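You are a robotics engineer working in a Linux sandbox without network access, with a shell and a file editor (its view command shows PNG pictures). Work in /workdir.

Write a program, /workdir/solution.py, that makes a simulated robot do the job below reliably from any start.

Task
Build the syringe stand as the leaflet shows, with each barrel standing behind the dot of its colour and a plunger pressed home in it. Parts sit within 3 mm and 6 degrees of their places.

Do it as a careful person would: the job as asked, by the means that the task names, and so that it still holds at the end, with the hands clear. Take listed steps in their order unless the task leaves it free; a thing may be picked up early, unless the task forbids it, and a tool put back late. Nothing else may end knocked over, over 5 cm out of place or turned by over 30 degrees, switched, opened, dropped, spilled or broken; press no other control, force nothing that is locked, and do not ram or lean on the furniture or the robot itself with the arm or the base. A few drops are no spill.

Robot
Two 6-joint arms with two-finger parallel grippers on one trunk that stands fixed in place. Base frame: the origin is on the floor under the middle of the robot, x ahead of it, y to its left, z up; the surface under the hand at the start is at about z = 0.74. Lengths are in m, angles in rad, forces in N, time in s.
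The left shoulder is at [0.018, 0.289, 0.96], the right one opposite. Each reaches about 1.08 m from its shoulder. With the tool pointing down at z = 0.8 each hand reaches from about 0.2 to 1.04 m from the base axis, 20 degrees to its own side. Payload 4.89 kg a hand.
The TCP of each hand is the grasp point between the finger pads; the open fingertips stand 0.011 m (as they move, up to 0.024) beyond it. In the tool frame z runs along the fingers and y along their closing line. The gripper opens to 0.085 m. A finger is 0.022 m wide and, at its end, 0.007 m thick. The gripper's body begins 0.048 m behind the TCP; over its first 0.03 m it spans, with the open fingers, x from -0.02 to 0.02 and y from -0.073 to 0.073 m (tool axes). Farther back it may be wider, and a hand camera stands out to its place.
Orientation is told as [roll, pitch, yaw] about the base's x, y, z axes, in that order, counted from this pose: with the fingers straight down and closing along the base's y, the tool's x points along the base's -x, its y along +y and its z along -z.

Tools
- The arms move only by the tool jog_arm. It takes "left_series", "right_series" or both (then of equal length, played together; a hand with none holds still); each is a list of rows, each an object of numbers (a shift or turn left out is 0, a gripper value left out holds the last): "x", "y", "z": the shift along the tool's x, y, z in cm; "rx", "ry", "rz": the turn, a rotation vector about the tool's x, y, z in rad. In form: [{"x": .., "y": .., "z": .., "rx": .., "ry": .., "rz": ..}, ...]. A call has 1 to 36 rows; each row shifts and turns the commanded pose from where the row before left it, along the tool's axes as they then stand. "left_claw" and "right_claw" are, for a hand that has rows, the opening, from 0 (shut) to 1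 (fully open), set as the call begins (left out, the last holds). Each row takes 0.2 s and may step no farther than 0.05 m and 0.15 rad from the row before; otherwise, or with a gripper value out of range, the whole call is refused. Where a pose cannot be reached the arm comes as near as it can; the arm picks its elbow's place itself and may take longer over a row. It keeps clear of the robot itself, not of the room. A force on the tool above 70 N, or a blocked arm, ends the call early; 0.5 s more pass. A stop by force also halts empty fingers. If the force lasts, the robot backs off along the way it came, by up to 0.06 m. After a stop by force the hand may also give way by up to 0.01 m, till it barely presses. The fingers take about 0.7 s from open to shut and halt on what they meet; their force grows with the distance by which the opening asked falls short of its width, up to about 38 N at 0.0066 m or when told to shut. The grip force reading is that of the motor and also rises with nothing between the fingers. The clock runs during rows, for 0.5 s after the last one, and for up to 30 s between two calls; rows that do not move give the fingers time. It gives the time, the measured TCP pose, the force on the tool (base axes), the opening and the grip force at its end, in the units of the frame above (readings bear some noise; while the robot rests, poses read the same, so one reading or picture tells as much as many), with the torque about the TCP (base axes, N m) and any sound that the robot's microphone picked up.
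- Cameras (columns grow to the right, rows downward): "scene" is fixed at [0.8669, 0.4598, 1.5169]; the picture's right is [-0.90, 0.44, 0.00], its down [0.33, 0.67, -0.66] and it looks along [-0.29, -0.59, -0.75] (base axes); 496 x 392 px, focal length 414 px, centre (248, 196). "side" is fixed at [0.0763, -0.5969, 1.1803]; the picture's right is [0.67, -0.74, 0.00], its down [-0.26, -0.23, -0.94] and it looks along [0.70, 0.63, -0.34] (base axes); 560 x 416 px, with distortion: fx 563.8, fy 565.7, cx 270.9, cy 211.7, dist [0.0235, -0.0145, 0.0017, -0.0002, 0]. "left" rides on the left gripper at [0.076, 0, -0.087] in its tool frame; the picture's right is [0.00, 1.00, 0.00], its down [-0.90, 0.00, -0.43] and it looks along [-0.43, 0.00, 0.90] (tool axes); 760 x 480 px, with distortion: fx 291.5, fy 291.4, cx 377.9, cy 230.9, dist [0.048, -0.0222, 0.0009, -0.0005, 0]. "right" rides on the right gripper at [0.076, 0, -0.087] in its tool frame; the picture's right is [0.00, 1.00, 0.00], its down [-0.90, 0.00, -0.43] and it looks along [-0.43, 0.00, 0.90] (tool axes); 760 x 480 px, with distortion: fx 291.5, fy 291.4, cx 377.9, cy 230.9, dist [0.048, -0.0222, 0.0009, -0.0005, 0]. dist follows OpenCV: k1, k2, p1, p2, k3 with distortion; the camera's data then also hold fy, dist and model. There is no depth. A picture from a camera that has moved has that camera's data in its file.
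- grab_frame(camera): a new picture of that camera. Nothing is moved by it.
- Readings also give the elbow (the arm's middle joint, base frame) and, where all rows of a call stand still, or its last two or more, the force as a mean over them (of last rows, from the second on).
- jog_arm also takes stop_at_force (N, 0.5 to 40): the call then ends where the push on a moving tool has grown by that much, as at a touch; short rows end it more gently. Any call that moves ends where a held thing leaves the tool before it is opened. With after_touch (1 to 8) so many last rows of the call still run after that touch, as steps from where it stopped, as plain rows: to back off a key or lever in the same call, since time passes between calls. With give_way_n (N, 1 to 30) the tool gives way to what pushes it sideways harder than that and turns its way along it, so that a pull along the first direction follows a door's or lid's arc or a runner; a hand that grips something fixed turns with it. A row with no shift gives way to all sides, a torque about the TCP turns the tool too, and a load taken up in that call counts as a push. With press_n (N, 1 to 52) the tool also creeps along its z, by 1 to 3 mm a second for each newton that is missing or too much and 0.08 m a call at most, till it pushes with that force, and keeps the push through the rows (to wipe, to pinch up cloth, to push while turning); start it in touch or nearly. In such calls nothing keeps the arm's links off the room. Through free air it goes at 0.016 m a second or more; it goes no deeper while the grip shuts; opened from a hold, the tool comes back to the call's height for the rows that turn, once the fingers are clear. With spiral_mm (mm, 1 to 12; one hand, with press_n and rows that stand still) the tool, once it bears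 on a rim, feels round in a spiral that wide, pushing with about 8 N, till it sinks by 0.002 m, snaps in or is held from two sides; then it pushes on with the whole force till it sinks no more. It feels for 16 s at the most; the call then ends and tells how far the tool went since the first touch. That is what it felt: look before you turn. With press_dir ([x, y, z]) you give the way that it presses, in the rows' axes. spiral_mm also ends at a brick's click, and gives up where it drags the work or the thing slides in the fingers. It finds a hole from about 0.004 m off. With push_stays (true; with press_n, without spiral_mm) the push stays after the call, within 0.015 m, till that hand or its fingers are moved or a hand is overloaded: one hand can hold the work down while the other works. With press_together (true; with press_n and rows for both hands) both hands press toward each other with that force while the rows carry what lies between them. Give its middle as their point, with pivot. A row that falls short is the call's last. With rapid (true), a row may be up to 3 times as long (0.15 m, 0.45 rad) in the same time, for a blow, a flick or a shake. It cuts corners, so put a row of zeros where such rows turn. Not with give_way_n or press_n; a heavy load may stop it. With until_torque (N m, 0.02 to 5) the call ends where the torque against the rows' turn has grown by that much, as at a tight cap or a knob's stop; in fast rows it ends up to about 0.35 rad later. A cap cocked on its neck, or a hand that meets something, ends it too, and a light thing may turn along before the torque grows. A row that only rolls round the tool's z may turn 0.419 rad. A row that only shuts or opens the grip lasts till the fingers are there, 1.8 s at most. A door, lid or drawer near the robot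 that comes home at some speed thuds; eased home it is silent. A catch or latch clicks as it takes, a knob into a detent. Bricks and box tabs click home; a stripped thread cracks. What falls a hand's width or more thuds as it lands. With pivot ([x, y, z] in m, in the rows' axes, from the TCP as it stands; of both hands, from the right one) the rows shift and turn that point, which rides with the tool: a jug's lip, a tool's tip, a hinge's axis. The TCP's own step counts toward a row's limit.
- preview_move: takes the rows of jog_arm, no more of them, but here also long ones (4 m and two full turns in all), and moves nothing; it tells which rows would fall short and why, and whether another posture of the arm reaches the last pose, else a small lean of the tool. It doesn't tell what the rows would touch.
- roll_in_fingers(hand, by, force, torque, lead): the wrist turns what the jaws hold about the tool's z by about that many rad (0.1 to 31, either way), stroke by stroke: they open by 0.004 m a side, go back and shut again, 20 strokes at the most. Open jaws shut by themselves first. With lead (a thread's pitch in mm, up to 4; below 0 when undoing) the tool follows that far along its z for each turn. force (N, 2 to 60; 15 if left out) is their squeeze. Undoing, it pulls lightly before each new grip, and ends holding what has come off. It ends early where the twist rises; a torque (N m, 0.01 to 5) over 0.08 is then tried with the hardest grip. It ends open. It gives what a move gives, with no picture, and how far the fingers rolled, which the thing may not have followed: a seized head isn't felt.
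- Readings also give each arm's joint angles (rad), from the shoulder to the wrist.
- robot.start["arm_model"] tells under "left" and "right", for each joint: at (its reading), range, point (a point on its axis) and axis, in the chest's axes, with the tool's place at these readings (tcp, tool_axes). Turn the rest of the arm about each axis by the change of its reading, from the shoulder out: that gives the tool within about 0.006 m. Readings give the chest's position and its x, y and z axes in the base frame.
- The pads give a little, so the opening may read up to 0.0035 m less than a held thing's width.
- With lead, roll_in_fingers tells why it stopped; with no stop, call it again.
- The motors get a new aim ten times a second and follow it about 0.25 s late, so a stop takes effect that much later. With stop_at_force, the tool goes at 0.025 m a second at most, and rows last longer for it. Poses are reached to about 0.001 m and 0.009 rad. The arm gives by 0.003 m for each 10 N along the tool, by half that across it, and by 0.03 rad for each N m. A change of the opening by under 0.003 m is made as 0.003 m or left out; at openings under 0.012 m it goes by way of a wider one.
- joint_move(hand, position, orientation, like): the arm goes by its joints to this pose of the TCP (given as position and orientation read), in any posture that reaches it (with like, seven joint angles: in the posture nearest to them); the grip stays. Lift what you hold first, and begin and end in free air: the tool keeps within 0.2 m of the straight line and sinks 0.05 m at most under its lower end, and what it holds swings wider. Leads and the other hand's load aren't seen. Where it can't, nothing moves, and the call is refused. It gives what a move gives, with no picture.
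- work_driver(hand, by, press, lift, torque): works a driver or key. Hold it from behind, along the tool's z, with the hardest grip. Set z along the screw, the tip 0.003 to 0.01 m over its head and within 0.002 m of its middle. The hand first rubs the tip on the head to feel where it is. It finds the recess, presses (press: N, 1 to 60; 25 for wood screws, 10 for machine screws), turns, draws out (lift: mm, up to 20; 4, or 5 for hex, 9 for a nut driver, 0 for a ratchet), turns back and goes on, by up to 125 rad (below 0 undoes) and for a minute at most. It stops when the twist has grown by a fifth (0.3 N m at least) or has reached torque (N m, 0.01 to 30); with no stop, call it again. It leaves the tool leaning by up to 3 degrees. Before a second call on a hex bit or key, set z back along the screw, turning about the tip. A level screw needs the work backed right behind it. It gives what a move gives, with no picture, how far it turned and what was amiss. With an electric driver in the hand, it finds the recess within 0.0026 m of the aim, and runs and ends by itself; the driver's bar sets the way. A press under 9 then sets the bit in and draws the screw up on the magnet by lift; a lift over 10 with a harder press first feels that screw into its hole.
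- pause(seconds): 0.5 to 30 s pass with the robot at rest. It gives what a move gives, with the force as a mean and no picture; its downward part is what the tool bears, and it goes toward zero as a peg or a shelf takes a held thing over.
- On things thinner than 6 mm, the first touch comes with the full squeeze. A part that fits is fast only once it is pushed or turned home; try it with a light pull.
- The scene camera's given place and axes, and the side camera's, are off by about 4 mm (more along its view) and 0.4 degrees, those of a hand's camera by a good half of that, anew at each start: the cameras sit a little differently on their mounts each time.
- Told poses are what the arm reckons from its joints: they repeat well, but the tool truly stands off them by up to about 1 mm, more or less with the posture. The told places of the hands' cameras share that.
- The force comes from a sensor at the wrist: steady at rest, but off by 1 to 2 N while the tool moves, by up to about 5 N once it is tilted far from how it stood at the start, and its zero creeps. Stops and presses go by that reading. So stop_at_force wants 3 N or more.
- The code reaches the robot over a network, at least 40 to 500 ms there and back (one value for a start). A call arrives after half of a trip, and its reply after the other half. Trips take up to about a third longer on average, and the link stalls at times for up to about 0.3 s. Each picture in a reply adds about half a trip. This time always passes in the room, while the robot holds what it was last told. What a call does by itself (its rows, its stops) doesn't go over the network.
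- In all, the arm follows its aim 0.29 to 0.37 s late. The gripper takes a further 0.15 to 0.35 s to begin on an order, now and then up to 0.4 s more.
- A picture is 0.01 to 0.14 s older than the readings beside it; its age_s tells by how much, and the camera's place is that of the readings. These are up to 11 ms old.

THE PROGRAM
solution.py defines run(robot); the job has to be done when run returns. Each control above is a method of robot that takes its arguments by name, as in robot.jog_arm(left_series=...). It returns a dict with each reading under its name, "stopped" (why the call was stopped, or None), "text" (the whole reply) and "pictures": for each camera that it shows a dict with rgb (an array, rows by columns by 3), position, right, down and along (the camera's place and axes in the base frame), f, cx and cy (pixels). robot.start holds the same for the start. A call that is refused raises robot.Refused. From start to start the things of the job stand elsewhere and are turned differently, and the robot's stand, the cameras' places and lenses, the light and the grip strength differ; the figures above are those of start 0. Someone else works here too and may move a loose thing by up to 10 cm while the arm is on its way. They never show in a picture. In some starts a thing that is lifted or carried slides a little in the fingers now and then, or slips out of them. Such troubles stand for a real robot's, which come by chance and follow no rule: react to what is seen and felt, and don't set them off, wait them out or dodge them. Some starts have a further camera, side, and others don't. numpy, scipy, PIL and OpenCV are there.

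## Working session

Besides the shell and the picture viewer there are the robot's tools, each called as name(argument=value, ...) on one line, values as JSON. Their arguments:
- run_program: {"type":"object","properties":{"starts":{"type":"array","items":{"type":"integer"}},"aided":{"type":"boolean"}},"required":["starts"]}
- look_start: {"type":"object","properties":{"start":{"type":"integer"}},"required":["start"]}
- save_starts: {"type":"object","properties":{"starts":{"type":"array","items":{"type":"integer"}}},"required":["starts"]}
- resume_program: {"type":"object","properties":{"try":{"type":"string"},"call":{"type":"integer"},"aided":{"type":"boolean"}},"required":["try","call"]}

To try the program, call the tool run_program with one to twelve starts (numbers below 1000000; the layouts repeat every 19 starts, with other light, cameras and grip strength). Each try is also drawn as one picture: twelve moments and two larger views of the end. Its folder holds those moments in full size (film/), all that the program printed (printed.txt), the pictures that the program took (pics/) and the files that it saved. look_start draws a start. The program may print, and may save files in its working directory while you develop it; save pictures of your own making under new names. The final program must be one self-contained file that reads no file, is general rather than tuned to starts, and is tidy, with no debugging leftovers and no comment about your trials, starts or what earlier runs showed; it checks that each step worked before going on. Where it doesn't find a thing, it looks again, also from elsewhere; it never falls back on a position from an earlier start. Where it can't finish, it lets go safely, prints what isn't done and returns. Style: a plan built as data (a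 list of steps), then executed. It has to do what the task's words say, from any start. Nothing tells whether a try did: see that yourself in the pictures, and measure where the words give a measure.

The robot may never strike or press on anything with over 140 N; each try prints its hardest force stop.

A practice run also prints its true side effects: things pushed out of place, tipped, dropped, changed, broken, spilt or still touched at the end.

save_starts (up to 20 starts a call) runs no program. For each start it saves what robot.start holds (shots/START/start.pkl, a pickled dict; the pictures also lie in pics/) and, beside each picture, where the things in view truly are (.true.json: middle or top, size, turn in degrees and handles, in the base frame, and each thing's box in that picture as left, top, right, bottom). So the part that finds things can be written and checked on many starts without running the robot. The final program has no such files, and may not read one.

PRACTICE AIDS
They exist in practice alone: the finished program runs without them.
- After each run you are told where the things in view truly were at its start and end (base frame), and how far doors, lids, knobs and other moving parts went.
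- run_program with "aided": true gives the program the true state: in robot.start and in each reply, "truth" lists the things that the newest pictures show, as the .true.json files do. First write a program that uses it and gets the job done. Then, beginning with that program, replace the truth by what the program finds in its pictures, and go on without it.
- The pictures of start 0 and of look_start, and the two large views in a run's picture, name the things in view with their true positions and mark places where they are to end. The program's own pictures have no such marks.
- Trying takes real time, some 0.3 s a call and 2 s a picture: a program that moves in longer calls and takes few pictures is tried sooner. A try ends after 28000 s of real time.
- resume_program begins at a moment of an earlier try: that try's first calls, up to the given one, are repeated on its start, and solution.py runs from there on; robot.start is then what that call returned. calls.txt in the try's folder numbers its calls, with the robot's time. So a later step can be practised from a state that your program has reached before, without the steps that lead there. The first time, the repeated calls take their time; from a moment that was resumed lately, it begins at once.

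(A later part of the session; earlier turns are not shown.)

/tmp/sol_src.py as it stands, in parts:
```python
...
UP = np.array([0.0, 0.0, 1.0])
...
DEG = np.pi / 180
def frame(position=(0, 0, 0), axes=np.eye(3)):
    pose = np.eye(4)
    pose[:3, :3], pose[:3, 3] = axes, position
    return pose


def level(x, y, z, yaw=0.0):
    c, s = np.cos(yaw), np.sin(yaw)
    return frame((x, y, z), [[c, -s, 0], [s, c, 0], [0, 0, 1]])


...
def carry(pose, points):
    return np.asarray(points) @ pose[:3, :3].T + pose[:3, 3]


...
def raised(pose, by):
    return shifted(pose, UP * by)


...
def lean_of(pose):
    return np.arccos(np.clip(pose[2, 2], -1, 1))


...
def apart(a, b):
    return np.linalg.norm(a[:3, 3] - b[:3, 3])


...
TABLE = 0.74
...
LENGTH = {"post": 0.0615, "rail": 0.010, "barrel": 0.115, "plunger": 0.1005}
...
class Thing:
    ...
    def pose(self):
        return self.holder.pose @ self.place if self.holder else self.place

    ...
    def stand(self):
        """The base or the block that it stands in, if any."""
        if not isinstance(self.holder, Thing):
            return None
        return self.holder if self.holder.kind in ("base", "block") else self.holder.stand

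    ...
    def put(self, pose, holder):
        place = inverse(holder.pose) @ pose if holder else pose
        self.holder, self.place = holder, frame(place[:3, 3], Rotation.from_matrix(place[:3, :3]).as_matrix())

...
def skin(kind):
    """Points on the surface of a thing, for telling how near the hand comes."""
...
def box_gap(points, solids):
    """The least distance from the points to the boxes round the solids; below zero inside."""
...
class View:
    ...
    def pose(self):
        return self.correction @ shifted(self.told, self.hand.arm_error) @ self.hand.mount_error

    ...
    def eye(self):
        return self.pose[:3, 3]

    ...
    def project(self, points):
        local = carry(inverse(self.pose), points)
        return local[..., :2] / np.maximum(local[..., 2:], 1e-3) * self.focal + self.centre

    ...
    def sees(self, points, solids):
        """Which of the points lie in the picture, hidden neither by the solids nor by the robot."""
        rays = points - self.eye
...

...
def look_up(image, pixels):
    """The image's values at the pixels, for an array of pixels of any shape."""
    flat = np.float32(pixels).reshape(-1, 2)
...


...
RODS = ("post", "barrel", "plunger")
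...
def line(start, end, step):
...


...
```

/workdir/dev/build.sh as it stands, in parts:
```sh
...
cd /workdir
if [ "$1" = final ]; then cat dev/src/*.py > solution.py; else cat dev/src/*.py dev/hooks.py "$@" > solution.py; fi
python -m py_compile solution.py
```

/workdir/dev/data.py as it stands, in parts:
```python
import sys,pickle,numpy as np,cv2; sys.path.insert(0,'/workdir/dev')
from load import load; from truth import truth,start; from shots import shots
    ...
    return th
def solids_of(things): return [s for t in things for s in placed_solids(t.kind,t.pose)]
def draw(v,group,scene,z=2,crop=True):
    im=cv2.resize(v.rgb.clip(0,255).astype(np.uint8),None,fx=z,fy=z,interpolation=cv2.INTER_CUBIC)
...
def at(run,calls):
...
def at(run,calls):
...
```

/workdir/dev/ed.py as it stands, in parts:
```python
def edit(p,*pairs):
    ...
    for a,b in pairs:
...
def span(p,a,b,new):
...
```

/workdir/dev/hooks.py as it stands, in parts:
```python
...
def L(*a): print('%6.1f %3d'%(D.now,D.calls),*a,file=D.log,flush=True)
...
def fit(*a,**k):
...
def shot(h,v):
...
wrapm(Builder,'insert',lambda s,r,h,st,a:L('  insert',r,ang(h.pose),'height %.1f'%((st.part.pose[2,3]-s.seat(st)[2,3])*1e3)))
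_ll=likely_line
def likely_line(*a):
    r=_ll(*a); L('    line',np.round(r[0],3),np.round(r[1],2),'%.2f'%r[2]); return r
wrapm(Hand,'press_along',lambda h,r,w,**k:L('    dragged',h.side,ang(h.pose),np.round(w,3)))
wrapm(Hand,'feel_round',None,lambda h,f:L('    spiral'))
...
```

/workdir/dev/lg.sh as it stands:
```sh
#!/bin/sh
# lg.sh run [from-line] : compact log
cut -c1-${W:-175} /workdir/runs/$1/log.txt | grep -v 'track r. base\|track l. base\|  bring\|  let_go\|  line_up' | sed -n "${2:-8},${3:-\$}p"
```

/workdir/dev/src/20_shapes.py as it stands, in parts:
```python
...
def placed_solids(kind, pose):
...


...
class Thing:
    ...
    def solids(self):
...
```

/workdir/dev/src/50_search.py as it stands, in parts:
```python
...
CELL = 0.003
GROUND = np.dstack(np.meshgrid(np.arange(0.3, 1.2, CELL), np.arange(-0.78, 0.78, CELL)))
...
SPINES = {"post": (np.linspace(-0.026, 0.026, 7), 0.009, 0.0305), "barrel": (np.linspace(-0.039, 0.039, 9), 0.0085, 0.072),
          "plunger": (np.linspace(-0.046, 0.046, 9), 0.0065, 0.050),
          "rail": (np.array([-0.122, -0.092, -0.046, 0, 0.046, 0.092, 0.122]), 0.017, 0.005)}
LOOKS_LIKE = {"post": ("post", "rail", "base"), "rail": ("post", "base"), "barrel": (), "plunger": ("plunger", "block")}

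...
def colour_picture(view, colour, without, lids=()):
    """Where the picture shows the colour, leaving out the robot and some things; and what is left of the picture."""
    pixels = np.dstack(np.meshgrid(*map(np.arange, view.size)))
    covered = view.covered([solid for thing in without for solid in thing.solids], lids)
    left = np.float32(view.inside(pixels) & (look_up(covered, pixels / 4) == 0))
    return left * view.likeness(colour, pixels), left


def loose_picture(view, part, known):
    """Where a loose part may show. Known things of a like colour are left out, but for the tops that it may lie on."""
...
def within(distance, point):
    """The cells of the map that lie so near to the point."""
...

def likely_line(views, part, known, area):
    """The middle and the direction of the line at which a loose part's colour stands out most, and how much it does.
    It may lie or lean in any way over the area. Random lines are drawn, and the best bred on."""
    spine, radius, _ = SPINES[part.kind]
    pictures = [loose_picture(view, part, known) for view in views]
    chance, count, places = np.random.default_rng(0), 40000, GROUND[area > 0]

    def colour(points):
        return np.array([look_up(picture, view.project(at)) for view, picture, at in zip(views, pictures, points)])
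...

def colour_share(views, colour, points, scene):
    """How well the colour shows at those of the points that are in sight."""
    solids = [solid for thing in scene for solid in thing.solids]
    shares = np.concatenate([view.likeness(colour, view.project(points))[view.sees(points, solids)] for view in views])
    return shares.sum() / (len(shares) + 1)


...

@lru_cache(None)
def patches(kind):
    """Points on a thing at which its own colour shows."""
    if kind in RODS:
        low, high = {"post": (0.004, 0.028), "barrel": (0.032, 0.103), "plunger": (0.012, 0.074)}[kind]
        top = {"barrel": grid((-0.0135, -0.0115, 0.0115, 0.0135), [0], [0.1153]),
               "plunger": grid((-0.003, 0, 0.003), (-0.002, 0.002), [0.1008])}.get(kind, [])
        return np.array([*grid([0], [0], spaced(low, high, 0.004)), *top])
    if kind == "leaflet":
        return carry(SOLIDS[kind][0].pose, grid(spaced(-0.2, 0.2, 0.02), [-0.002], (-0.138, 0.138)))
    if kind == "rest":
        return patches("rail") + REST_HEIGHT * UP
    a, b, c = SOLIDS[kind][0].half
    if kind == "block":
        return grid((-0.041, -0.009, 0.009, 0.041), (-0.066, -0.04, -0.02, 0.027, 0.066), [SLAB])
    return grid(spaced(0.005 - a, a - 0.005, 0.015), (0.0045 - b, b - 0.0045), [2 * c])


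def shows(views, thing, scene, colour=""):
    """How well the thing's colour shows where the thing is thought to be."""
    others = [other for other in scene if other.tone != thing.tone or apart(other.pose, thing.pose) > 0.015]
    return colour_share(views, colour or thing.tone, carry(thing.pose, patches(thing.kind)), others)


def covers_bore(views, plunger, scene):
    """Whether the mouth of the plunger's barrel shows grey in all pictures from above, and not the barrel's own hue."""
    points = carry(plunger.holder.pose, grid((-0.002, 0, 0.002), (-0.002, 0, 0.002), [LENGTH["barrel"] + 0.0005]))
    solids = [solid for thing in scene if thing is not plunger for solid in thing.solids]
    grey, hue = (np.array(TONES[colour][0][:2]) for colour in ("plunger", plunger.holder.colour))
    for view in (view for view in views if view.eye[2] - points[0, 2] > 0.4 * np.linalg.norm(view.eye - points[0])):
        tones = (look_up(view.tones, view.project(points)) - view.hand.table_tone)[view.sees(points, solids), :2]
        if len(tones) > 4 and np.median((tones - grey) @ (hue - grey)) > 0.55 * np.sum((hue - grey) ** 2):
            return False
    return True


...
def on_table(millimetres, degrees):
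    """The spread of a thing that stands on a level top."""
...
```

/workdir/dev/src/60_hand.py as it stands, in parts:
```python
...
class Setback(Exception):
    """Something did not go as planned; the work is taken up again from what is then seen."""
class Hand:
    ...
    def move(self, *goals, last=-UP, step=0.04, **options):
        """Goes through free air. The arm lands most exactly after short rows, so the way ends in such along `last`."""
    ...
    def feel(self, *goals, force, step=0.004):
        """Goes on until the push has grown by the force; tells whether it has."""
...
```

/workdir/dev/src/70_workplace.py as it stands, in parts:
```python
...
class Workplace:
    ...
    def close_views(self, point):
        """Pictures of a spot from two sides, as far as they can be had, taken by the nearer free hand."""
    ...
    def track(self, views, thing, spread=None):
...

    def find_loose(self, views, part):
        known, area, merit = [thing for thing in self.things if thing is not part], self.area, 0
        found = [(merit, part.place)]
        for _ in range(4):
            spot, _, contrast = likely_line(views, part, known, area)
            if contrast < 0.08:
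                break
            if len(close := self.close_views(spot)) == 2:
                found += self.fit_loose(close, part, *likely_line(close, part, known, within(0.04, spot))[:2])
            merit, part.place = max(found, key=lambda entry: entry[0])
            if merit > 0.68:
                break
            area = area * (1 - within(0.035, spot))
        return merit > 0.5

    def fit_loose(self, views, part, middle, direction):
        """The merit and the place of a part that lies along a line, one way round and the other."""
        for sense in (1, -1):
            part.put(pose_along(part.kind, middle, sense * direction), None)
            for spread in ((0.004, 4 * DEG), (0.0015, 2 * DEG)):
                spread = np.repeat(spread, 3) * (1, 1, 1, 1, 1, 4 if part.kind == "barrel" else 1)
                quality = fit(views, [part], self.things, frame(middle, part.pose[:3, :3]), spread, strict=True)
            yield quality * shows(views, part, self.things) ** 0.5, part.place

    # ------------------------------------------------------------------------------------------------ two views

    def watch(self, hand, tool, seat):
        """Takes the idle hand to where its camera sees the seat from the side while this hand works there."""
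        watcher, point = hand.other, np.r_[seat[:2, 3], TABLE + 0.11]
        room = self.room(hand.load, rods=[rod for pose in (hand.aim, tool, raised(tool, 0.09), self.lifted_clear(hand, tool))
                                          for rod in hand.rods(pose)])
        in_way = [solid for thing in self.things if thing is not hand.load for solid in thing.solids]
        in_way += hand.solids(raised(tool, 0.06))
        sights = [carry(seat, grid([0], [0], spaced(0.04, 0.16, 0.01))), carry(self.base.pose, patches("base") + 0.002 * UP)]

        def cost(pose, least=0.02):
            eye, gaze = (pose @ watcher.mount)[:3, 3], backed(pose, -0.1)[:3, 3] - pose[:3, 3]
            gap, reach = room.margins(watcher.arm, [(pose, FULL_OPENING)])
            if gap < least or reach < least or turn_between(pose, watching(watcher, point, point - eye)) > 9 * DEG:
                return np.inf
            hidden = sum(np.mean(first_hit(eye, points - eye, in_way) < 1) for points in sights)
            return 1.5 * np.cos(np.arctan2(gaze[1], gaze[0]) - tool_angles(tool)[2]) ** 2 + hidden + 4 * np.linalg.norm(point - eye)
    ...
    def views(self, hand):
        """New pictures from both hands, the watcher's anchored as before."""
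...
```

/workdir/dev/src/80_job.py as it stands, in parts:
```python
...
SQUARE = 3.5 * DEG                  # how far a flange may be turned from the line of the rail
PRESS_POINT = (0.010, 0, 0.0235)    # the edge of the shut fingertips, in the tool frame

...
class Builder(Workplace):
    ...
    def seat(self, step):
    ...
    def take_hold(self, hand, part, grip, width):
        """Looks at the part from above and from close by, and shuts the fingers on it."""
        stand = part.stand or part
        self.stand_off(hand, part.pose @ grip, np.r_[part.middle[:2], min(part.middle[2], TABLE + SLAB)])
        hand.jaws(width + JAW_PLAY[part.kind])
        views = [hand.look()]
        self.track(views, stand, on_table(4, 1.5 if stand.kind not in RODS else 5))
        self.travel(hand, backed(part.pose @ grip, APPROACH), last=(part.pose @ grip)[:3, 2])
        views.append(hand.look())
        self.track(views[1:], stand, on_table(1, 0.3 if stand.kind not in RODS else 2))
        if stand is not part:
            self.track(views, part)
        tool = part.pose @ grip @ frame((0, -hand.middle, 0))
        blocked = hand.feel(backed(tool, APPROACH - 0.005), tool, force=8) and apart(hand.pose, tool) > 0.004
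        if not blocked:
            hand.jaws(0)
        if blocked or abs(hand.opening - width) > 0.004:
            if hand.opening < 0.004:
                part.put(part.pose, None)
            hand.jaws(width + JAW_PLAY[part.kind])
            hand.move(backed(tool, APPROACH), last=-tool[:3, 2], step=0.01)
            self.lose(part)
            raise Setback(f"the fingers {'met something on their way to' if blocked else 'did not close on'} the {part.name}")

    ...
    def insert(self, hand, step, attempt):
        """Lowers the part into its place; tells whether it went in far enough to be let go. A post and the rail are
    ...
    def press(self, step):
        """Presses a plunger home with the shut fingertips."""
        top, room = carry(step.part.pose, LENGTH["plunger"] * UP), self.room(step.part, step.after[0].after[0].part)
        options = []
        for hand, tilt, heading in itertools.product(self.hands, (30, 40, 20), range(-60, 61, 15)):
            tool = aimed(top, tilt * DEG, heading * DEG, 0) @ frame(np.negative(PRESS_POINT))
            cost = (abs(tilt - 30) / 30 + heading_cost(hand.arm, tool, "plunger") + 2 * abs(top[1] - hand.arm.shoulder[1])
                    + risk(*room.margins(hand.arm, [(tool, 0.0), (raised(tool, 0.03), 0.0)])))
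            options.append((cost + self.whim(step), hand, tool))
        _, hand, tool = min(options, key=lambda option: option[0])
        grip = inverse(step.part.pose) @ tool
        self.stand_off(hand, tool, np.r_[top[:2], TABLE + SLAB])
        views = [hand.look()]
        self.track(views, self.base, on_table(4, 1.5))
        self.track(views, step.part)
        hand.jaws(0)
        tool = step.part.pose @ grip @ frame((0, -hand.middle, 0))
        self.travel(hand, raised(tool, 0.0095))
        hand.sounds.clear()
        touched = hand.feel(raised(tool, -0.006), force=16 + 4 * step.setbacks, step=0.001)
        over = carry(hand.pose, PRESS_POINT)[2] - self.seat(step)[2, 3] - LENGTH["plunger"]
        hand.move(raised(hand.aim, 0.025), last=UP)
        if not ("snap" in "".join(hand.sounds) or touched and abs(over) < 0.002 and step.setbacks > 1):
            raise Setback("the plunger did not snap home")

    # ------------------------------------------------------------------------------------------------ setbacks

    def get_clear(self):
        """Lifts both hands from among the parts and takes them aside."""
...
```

View /workdir/view/a.png

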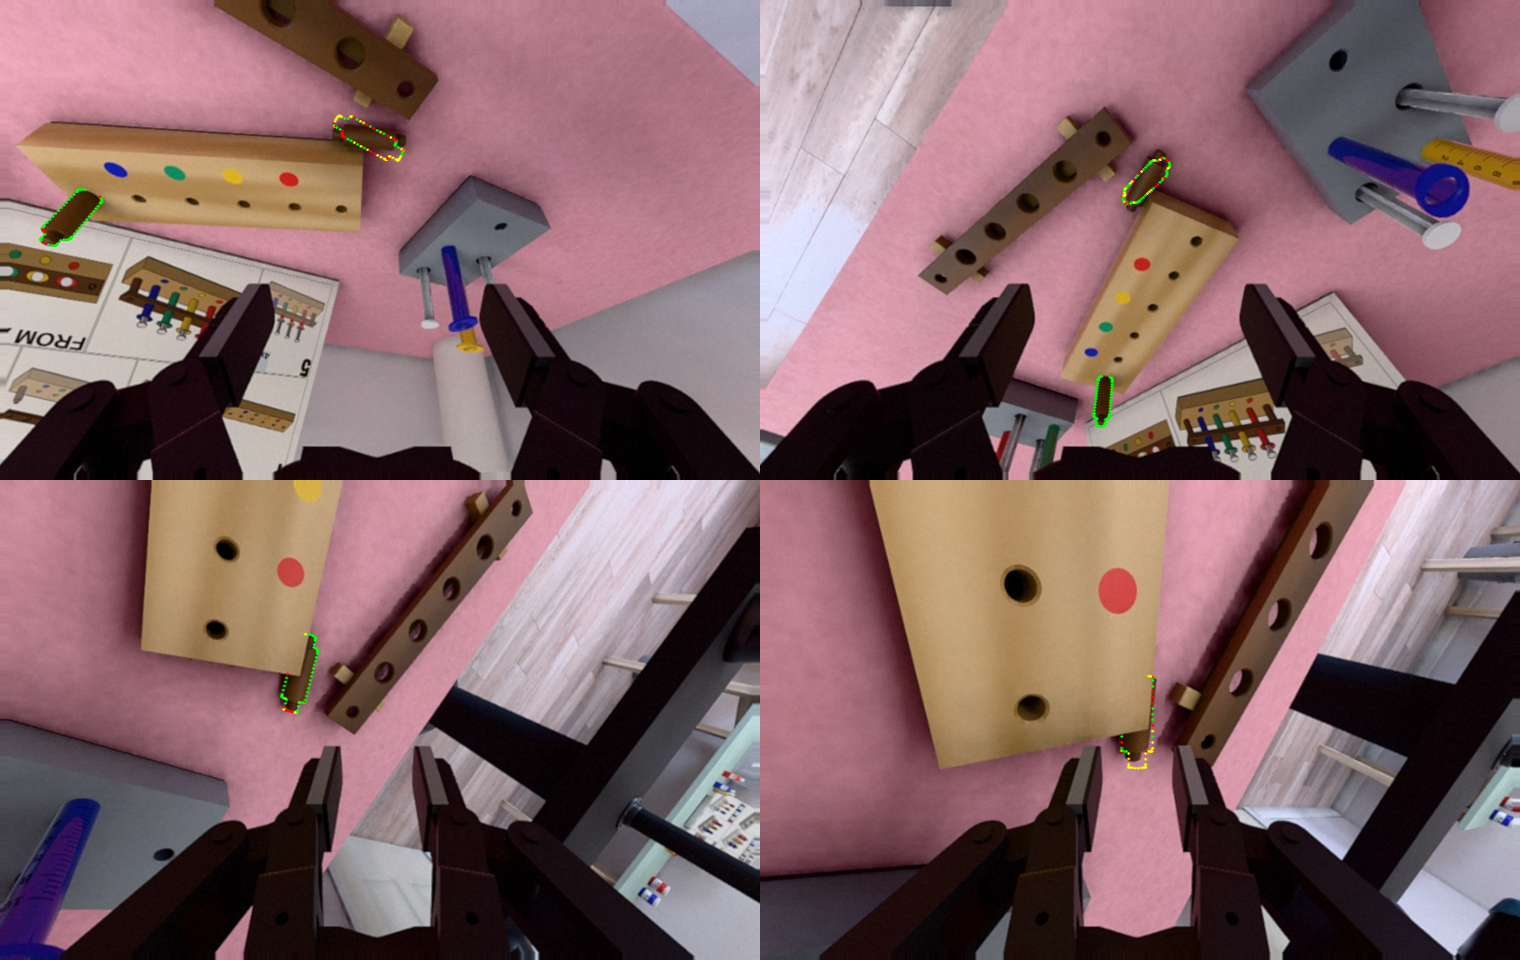

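```bash
cd /workdir && dev/lg.sh 021_start12 | grep -A14 '== square' | grep -v 'track .* base\|track .* block\|leaflet\|bore' | grep '==\|fetch\|!!!!\|skew' | cut -c1-150 | head -70; sed -n '/def square/,/def press/p' dev/src/80_job.py | tail -12
```

```text
 533.0 206 == square the blue barrel 0.069
 533.0 206   fetch right 0.922 -0.058 0.850 r2 t71 h24 ahead 20.0
 554.5 213     track rr blue barrel q 0.88 c 0.86 err   0.2  -1.8   0.0 rel   0.3  -0.2  -0.7 dyaw -3.0 lean 1.0/0 skew -13.8 
 560.1 215   fetched op 0.0173
 566.4 218 == square the blue barrel 0.069
 581.4 223     track ll blue barrel q 0.94 c 0.84 err   1.0  -0.7  -0.2 rel   0.8   0.3  -0.5 dyaw 1.7 lean 0.6/0 skew 3.7 
 581.4 223     track ll yellow barrel q 0.86 c 0.96 err   0.7  -1.6  -0.1 rel   0.5  -0.6  -0.4 dyaw -2.0 lean 0.6/0 skew 4.0 
 581.4 223     track ll red barrel q 0.86 c 0.75 err   1.0  -2.1  -0.3 rel   0.9  -1.0  -0.6 dyaw -1.1 lean 0.9/0 skew 6.9 
 581.4 223     track ll green barrel q 0.90 c 0.89 err   0.7  -0.4  -0.3 rel   0.5   0.7  -0.6 dyaw 1.5 lean 0.7/0 skew 2.4 
 581.4 223 !!!! square the flange of the blue barrel is still askew fits [0.75 0.9  0.89]
 602.5 233 == square the blue barrel 0.069
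 602.5 233   fetch right 0.922 -0.057 0.850 r1 t70 h23 ahead 20.0
 618.6 239     track rr blue barrel q 0.86 c 0.86 err   0.6  -1.5  -0.2 rel   0.6  -0.1  -0.7 dyaw -1.0 lean 0.6/0 skew 1.2 
 624.5 241   fetched op 0.0173
 629.6 244 == square the blue barrel 0.069
 643.5 249     track ll blue barrel q 0.94 c 0.83 err   0.8  -0.9  -0.1 rel   0.9   0.2  -0.5 dyaw 1.2 lean 0.6/0 skew 2.2 
 643.5 249     track ll yellow barrel q 0.84 c 0.96 err   0.5  -1.6   0.1 rel   0.5  -0.6  -0.3 dyaw -2.0 lean 0.7/0 skew 4.1 
 643.5 249     track ll red barrel q 0.88 c 0.75 err   0.8  -2.1  -0.2 rel   0.8  -1.1  -0.6 dyaw -0.7 lean 0.9/0 skew 7.3 
 643.5 249     track ll green barrel q 0.88 c 0.88 err   0.4  -0.4  -0.2 rel   0.4   0.6  -0.7 dyaw 2.0 lean 0.7/0 skew 3.0 
 643.5 249 == square the red barrel -0.069
 643.5 249   fetch left 0.922 0.094 0.872 r-0 t31 h-77 ahead 12.0
 653.6 254     track ll red barrel q 0.90 c 0.87 err   1.2  -1.6   0.4 rel   0.5  -0.9  -0.2 dyaw 2.0 lean 1.3/0 skew 9.9 
 659.4 256   fetched op 0.0209
 665.1 259 == square the red barrel -0.069
 676.6 264     track ll blue barrel q 0.96 c 0.83 err   0.7  -0.8  -0.3 rel   0.7   0.3  -0.5 dyaw 1.7 lean 0.6/0 skew 2.7 
 676.6 264     track ll yellow barrel q 0.82 c 0.96 err   0.4  -1.7  -0.1 rel   0.5  -0.6  -0.3 dyaw -1.7 lean 0.7/0 skew 4.3 
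 676.6 264     track ll red barrel q 0.87 c 0.75 err   0.5  -2.0  -0.2 rel   0.6  -1.0  -0.4 dyaw -1.4 lean 0.9/0 skew -3.4 
 676.6 264     track ll green barrel q 0.93 c 0.89 err   0.3  -0.4  -0.3 rel   0.3   0.7  -0.5 dyaw 2.0 lean 0.7/0 skew 3.0 
 676.6 264 == square the yellow barrel -0.023
 676.6 264   fetch left 0.927 0.048 0.872 r0 t31 h-80 ahead 12.0
 686.6 269     track ll yellow barrel q 0.83 c 0.80 err   0.9  -1.3   0.9 rel   0.3  -0.2   0.3 dyaw -0.1 lean 1.6/0 skew 5.9 
 692.5 271   fetched op 0.0209
 698.0 274 == square the yellow barrel -0.023
 709.6 279     track ll blue barrel q 0.94 c 0.84 err   1.0  -0.8  -0.3 rel   0.9   0.2  -0.6 dyaw 1.5 lean 0.6/0 skew 2.5 
 709.6 279     track ll yellow barrel q 0.84 c 0.96 err   0.6  -1.6  -0.1 rel   0.4  -0.6  -0.3 dyaw -1.9 lean 0.7/0 skew -1.8 
 709.6 279     track ll red barrel q 0.86 c 0.75 err   0.9  -1.9  -0.3 rel   0.7  -0.9  -0.5 dyaw -1.6 lean 0.8/0 skew -3.5 
 709.6 279     track ll green barrel q 0.90 c 0.88 err   0.7  -0.3  -0.4 rel   0.5   0.6  -0.7 dyaw 1.9 lean 0.7/0 skew 3.0 
 709.6 279 == square the green barrel 0.023
 709.6 279 == build in the plunger 0.023
 709.6 279   fetch right 0.864 -0.229 0.827 r-0 t50 h13 ahead 12.0
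 735.5 288   fetched op 0.0127
 746.1 293     track rl green barrel q 0.91 c 0.89 err   0.4  -0.1   0.0 rel   0.4   0.8  -0.3 dyaw -0.8 lean 1.1/0 skew 0.5 
1227.6 508 == square the blue barrel 0.069
1227.6 508 == square the red barrel -0.069
1227.6 508   fetch left 0.924 0.094 0.872 r0 t31 h-90 ahead 12.0
1237.6 513     track ll red barrel q 0.86 c 0.80 err   1.6  -1.0   1.0 rel   1.0  -0.2  -0.0 dyaw -2.2 lean 1.7/0 skew -6.2 
1243.3 515   fetched op 0.0209
1248.8 518 == square the red barrel -0.069
1260.3 523     track ll blue barrel q 0.93 c 0.78 err   0.5  -0.4  -0.4 rel   0.3   0.7  -0.3 dyaw 2.0 lean 0.6/0 skew 0.0 
1260.3 523     track ll yellow barrel q 0.84 c 0.89 err   0.7  -1.9  -0.1 rel   0.5  -0.7  -0.1 dyaw -2.3 lean 0.7/0 skew -5.3 
1260.3 523     track ll red barrel q 0.84 c 0.89 err   1.1  -1.6  -0.5 rel   0.9  -0.4  -0.4 dyaw -2.1 lean 0.9/0 skew 0.0 
1260.3 523     track ll green barrel q 0.89 c 0.88 err   1.0  -0.4  -0.5 rel   0.8   0.7  -0.5 dyaw 2.3 lean 0.8/0 skew 1.4 
1260.3 523 == square the yellow barrel -0.023
1260.3 523   fetch left 0.910 0.041 0.850 r-2 t70 h3 ahead 20.0
1277.4 529     track ll yellow barrel q 0.85 c 0.47 err   1.1  -1.5  -0.2 rel   0.8  -0.4  -0.6 dyaw 1.2 lean 0.6/0 skew -1.6 
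1283.0 531   fetched op 0.0173
1288.1 534 == square the yellow barrel -0.023
1298.4 539     track ll blue barrel q 0.91 c 0.80 err   0.6  -0.5  -0.5 rel   0.5   0.6  -0.5 dyaw 1.4 lean 0.6/0 skew -0.5 
1298.4 539     track ll yellow barrel q 0.83 c 0.89 err   0.7  -1.8  -0.1 rel   0.6  -0.6  -0.1 dyaw -1.8 lean 0.6/0 skew -3.7 
1298.4 539     track ll red barrel q 0.85 c 0.89 err   0.9  -1.6  -0.4 rel   0.9  -0.4  -0.4 dyaw -1.6 lean 1.0/0 skew 0.5 
1298.4 539     track ll green barrel q 0.91 c 0.89 err   1.0  -0.4  -0.6 rel   0.9   0.7  -0.6 dyaw 1.9 lean 0.8/0 skew 1.0 
1298.4 539 !!!! square the flange of the yellow barrel is still askew fits [0.89 0.91 0.89]
1319.4 549 == square the yellow barrel -0.023
1319.4 549   fetch right 0.910 0.041 0.851 r-2 t70 h3 ahead 20.0
1335.7 555     track rr yellow barrel q 0.85 c 0.50 err   1.3  -1.4  -0.5 rel   0.9  -0.2  -0.6 dyaw -0.8 lean 0.4/0 skew -2.5 
1341.3 557   fetched op 0.0173
1346.4 560 == square the yellow barrel -0.023
1360.4 565     track ll blue barrel q 0.91 c 0.80 err   0.6  -0.4  -0.4 rel   0.4   0.7  -0.3 dyaw 1.6 lean 0.6/0 skew -0.3 
1360.4 565     track ll yellow barrel q 0.76 c 0.89 err   0.7  -1.8  -0.4 rel   0.5  -0.7  -0.3 dyaw -1.4 lean 0.6/0 skew -0.3 
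1360.4 565     track ll red barrel q 0.83 c 0.89 err   1.2  -1.6  -0.6 rel   1.0  -0.5  -0.6 dyaw -1.9 lean 1.1/0 skew 0.2 
            raise Setback(f"no grip on the {part.name} has room")
        self.take_hold(hand, part, grip, width)
        turned = part.pose @ level(0, 0, 0, -self.skew(part))
        hand.feel(turned @ inverse(part.pose) @ hand.aim, force=8)
        hand.jaws(width + JAW_PLAY["barrel"])
        part.put(turned, self.base)
        hand.move(backed(hand.aim, APPROACH), last=-hand.aim[:3, 2], step=0.01)
        self.inspect(step)
        if abs(self.skew(part)) > SQUARE:
            raise Setback(f"the flange of the {part.name} is still askew")

    def press(self, step):
```

```bash
cd /workdir && cat dev/ed.py && cat > /tmp/e1.py <<'EOF'
import sys; sys.path.insert(0,'/workdir/dev')
from ed import *
span('src/50_search.py','def likely_line(','def colour_share(','''def likely_lines(views, part, known, area):
    """The lines at which a loose part's colour stands out most over the area, as (contrast, middle, direction): one
    that lies flat on the table, and one that may lie or lean in any way. Random lines are drawn, and the best bred on."""
    spine, radius, _ = SPINES[part.kind]
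    pictures = [loose_picture(view, part, known) for view in views]
    chance, count, places = np.random.default_rng(0), 40000, GROUND[area > 0]

    def colour(points):
        return np.array([look_up(picture, view.project(at)) for view, picture, at in zip(views, pictures, points)])

    def merit(middles, directions):
        points = middles[:, None] + spine[:, None] * directions[:, None]
        flanks = np.array([np.cross(directions, middles - view.eye) for view in views])[:, :, None]
        flanks *= (radius + 0.008) / np.linalg.norm(flanks, axis=3, keepdims=True)
        contrast = colour([points] * len(views)) - (colour(points + flanks) + colour(points - flanks)) / 2
        possible = (points[..., 2].min(axis=1) > TABLE + 0.003) * look_up(area, (middles[:, :2] - GROUND[0, 0]) / CELL)
        return contrast.mean(axis=(0, 2)) * possible - 0.3 * (middles[:, 2] - TABLE)

    for free in (0, 1):
        heights = TABLE + LYING_HEIGHT[part.kind] + free * chance.exponential(0.02, count)
        middles = np.c_[places[chance.integers(len(places), size=count)], heights]
        middles = middles[colour([middles] * len(views)).sum(axis=0).argsort()[-300:]]
        directions = 0 * middles
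        for shift, turn in ((0.008, 1.0), (0.006, 0.2), (0.004, 0.1), (0.002, 0.05), (0.001, 0.02)):
            middles, directions = (np.repeat(old, 6000 // len(old), axis=0) for old in (middles, directions))
            steps = chance.normal(size=(2, *middles.shape)) * (1, 1, free)
            steps[1, :, 2] *= chance.random(len(middles)) ** 2
            middles, directions = middles + shift * steps[0], directions + turn * steps[1]
            directions /= np.linalg.norm(directions, axis=1, keepdims=True)
            merits = merit(middles, directions)
            best = merits.argsort()[-60:]
            middles, directions = middles[best], directions[best]
        yield merits.max(), middles[-1], directions[-1]


def line_frame(middle, direction):
    """A frame whose x axis runs along a line and whose y axis is level."""
    across = np.cross(UP, direction) / np.linalg.norm(direction[:2])
    return frame(middle, np.column_stack([direction, across, np.cross(direction, across)]))


def fit_loose(views, part, scene, middle, direction):
    """The merit and the place of a loose part that lies along a line, one way round and the other. It has to lie flat on
    the table or touch another thing."""
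    flat, others = direction[2] == 0, [solid for thing in scene if thing is not part for solid in thing.solids]
    lying = frame(axes=np.eye(3) if part.kind == "rail" else np.roll(np.eye(3), 1, axis=0))
    for sense in (1, -1):
        pivot = line_frame(middle, sense * direction)
        part.put(pivot @ lying @ frame(-SPINES[part.kind][2] * UP), None)
        for shift, turn in ((0.004, 4 * DEG), (0.0015, 2 * DEG)):
            roll = {"barrel": 4, "rail": 1}.get(part.kind, 0) * turn
            spread = (shift, shift, 0.0007 if flat else shift, roll, 0.7 * DEG if flat else turn, turn)
            quality = fit(views, [part], scene, pivot, spread, strict=True)
        points = carry(part.pose, skin(part.kind))
        rests = flat or points[:, 2].min() > TABLE - 0.003 and box_gap(points, others) < 0.005
        yield quality * shows(views, part, scene) ** 0.5 * (1 if flat else 0.92 if rests else 0.6), part.place


''')
edit('src/50_search.py',('LOOKS_LIKE = {','LYING_HEIGHT = {"post": 0.0088, "barrel": 0.009, "plunger": 0.008, "rail": 0.005}     # of that middle\nLOOKS_LIKE = {'),
 ('"post": (0.004, 0.028)','"post": (0.004, 0.057)'))
span('src/70_workplace.py','    def find_loose(','    # ------------------------------------------------------------------------------------------------ two views','''    def find_loose(self, views, part):
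        known, merit = [thing for thing in self.things if thing is not part], 0
        area, found = cv2.erode(self.area, np.ones((13, 13))), [(merit, part.place)]
        for _ in range(4):
            contrast, spot, _ = max(likely_lines(views, part, known, area), key=lambda line: line[0])
            if contrast < 0.08:
                break
            if len(close := self.close_views(spot)) == 2:
                for _, middle, direction in likely_lines(close, part, known, within(0.04, spot)):
                    found += fit_loose(close, part, self.things, middle, direction)
            merit, part.place = max(found, key=lambda entry: entry[0])
            if merit > 0.62:
                break
            area = area * (1 - within(0.035, spot))
        return merit > 0.48

''')
edit('src/80_job.py',
('''        self.track(views[1:], stand, on_table(1, 0.3 if stand.kind not in RODS else 2))
        if stand is not part:
''','''        self.track(views[stand is not part:], stand, on_table(1, 0.3 if stand.kind not in RODS else 2))
        if stand is not part:
'''),
('apart(hand.pose, tool) > 0.004\n','apart(hand.pose, tool) > (0.004 if part.stand else 0.007)\n'),
('''        hand.sounds.clear()
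        touched = hand.feel(raised(tool, -0.006), force=16 + 4 * step.setbacks, step=0.001)
        over = carry(hand.pose, PRESS_POINT)[2] - self.seat(step)[2, 3] - LENGTH["plunger"]
        hand.move(raised(hand.aim, 0.025), last=UP)
        if not ("snap" in "".join(hand.sounds) or touched and abs(over) < 0.002 and step.setbacks > 1):
            raise Setback("the plunger did not snap home")
''','''        hand.sounds.clear()
        for force in PRESS_FORCES:
            firm = hand.feel(raised(tool, -0.002 - GIVE * force), force=force, step=0.001)
            if snapped := "snap" in "".join(hand.sounds):
                break
        over = carry(hand.pose, PRESS_POINT)[2] - self.seat(step)[2, 3] - LENGTH["plunger"]
        hand.move(raised(tool, 0.025), last=UP)
        if not (snapped or firm and over < 0.002 and step.setbacks):
            raise Setback("the plunger did not snap home")
'''),
('PRESS_POINT = (','PRESS_FORCES = (14, 24, 38)         # tried in turn until the plunger snaps\nGIVE = 0.00045                      # of the arm, for each newton, with some to spare\nPRESS_POINT = ('))
edit('hooks.py',('''_ll=likely_line
def likely_line(*a):
    r=_ll(*a); L('    line',np.round(r[0],3),np.round(r[1],2),'%.2f'%r[2]); return r
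''','''_ll=likely_lines
def likely_lines(*a):
    r=list(_ll(*a)); L('    lines',*['%.2f %s %s'%(c,np.round(m,3),np.round(d,2)) for c,m,d in r]); return r
_fl=fit_loose
def fit_loose(*a):
    r=list(_fl(*a)); L('    loose',np.round([m for m,_ in r],2)); return r
'''))
EOF
python /tmp/e1.py && cat > dev/t_loose.py <<'EOF'
# t_loose.py run:calls:name  -> flat/free fits of a loose part on recorded close views
import os; os.environ['UPTO']='99'
from data import *
for a in sys.argv[1:]:
    run,calls,name=a.split(':'); V,th=at(run,[int(c) for c in calls.split(',')])
    part=[t for t in th if name in t.name][-1]; known=[t for t in th if t is not part]
    T=[u for v in V for u in v.shot['truth'] if name.split()[-1] in u['name']]
    spot=max(likely_lines(V,part,known,np.ones(GROUND.shape[:2],np.uint8)),key=lambda l:l[0])[1]
    u=min(T,key=lambda u:np.linalg.norm(u['centre']-spot)); print(a,'truth',u['centre'],u['yaw'],u['tilt'])
    for c,m,d in likely_lines(V,part,known,within(.04,spot)):
        for merit,place in list(fit_loose(V,part,th,m,d)):
            part.place=place; print('  c %.2f merit %.2f'%(c,merit),np.round((part.middle-u['centre'])*1e3,1),'lean %.0f'%(lean_of(part.pose)/DEG),np.round(part.pose[:3,2],2))
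EOF
cd dev && python t_loose.py 021_start4:88,90:post 021_start4:125,127:post 021_start4:161,163:post 021_start4:186,188:post
```

```text
def edit(p,*pairs):
    p='/workdir/dev/'+p; s=open(p).read()
    for a,b in pairs:
        assert s.count(a)>=1,(p,a)
        s=s.replace(a,b)
    open(p,'w').write(s)
def span(p,a,b,new):
    p='/workdir/dev/'+p; s=open(p).read(); i=s.index(a); j=s.index(b,i) if b else len(s)
    open(p,'w').write(s[:i]+new+s[j:])
021_start4:88,90:post truth [0.74, 0.114, 0.749] 19.0 90
  c 0.77 merit 0.79 [ 0.6 -1.  -0.2] lean 90 [-0.32  0.95  0.  ]
  c 0.77 merit 0.79 [ 0.5 -0.7 -0.5] lean 90 [ 0.33 -0.95 -0.  ]
  c 0.80 merit 0.30 [-0.4  0.6  1.5] lean 64 [-0.37  0.82  0.44]
  c 0.80 merit 0.29 [-0.  -0.1  0.7] lean 116 [ 0.37 -0.82 -0.44]
021_start4:125,127:post truth [0.74, 0.114, 0.749] 19.0 90
  c 0.77 merit 0.74 [ 0.7 -0.9 -0.6] lean 90 [-0.32  0.95  0.  ]
  c 0.77 merit 0.77 [ 0.6 -0.5 -0.8] lean 90 [ 0.32 -0.95 -0.  ]
  c 0.78 merit 0.62 [ 0.1 -0.6  2.2] lean 80 [-0.34  0.92  0.17]
  c 0.78 merit 0.36 [ 1.   0.3 -5.5] lean 110 [ 0.35 -0.87 -0.34]
021_start4:161,163:post truth [0.74, 0.114, 0.749] 19.0 90
  c 0.74 merit 0.75 [ 0.2 -0.5 -0.6] lean 90 [ 0.33 -0.95 -0.  ]
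  c 0.74 merit 0.75 [ 0.4 -1.  -0.4] lean 90 [-0.32  0.95  0.  ]
  c 0.77 merit 0.69 [ 0.4 -1.  -0.4] lean 90 [-0.33  0.95  0.01]
  c 0.77 merit 0.69 [ 0.3 -0.5 -0.7] lean 90 [ 0.33 -0.95 -0.  ]
021_start4:186,188:post truth [0.74, 0.114, 0.749] 19.0 90
  c 0.78 merit 0.79 [ 0.7 -0.5 -0.8] lean 90 [ 0.32 -0.95 -0.  ]
  c 0.78 merit 0.77 [ 0.8 -0.9 -0.7] lean 90 [-0.32  0.95  0.  ]
  c 0.79 merit 0.73 [ 0.7 -0.6 -1. ] lean 91 [ 0.32 -0.95 -0.02]
  c 0.79 merit 0.71 [ 0.8 -0.9 -0.9] lean 90 [-0.32  0.95  0.01]
```

```bash
cd /workdir && cat > /tmp/e2.py <<'EOF'
import sys; sys.path.insert(0,'/workdir/dev')
from ed import *
span('src/50_search.py','def shows(','def covers_bore(','''def hiding(thing, scene):
    """The things that may hide this one's patches."""
    return [other for other in scene if other.tone != thing.tone or apart(other.pose, thing.pose) > 0.015]


def shows(views, thing, scene, colour=""):
    """How well the thing's colour shows where the thing is thought to be."""
    return colour_share(views, colour or thing.tone, carry(thing.pose, patches(thing.kind)), hiding(thing, scene))


def in_sight(view, thing, scene):
    return view.sees(carry(thing.pose, patches(thing.kind)), solids_of(hiding(thing, scene))).mean() > 0.3


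''')
edit('src/20_shapes.py',('''@lru_cache(None)
def skin(''','''def solids_of(things, but=None):
    return [solid for thing in things if thing is not but for solid in thing.solids]


@lru_cache(None)
def skin('''))
edit('src/50_search.py',
('[solid for thing in without for solid in thing.solids]','solids_of(without)'),
('''    flat, others = direction[2] == 0, [solid for thing in scene if thing is not part for solid in thing.solids]
''','''    flat = direction[2] == 0
'''),('box_gap(points, others)','box_gap(points, solids_of(scene, but=part))'),
('''    solids = [solid for thing in scene for solid in thing.solids]
''','''    solids = solids_of(scene)
'''),
('[solid for thing in scene if thing is not plunger for solid in thing.solids]','solids_of(scene, but=plunger)'))
edit('src/45_fit.py',('[solid for thing in scene for solid in thing.solids]','solids_of(scene)'))
edit('src/70_workplace.py',('''        in_way = [solid for thing in self.things if thing is not hand.load for solid in thing.solids]
        in_way += hand.solids(raised(tool, 0.06))
''','''        in_way = solids_of(self.things, but=hand.load) + hand.solids(raised(tool, 0.06))
'''))
edit('src/80_job.py',('''        self.track(views[stand is not part:], stand, on_table(1, 0.3 if stand.kind not in RODS else 2))
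''','''        latest = views[1:] if part.stand or in_sight(views[1], part, self.things) else views
        self.track(latest, stand, on_table(1, 0.3 if stand.kind not in RODS else 2))
'''))
edit('data.py',("def solids_of(things): return [s for t in things for s in placed_solids(t.kind,t.pose)]\n",""))
EOF
python /tmp/e2.py && dev/build.sh dev/drops.py
```

```text
(no output)
```

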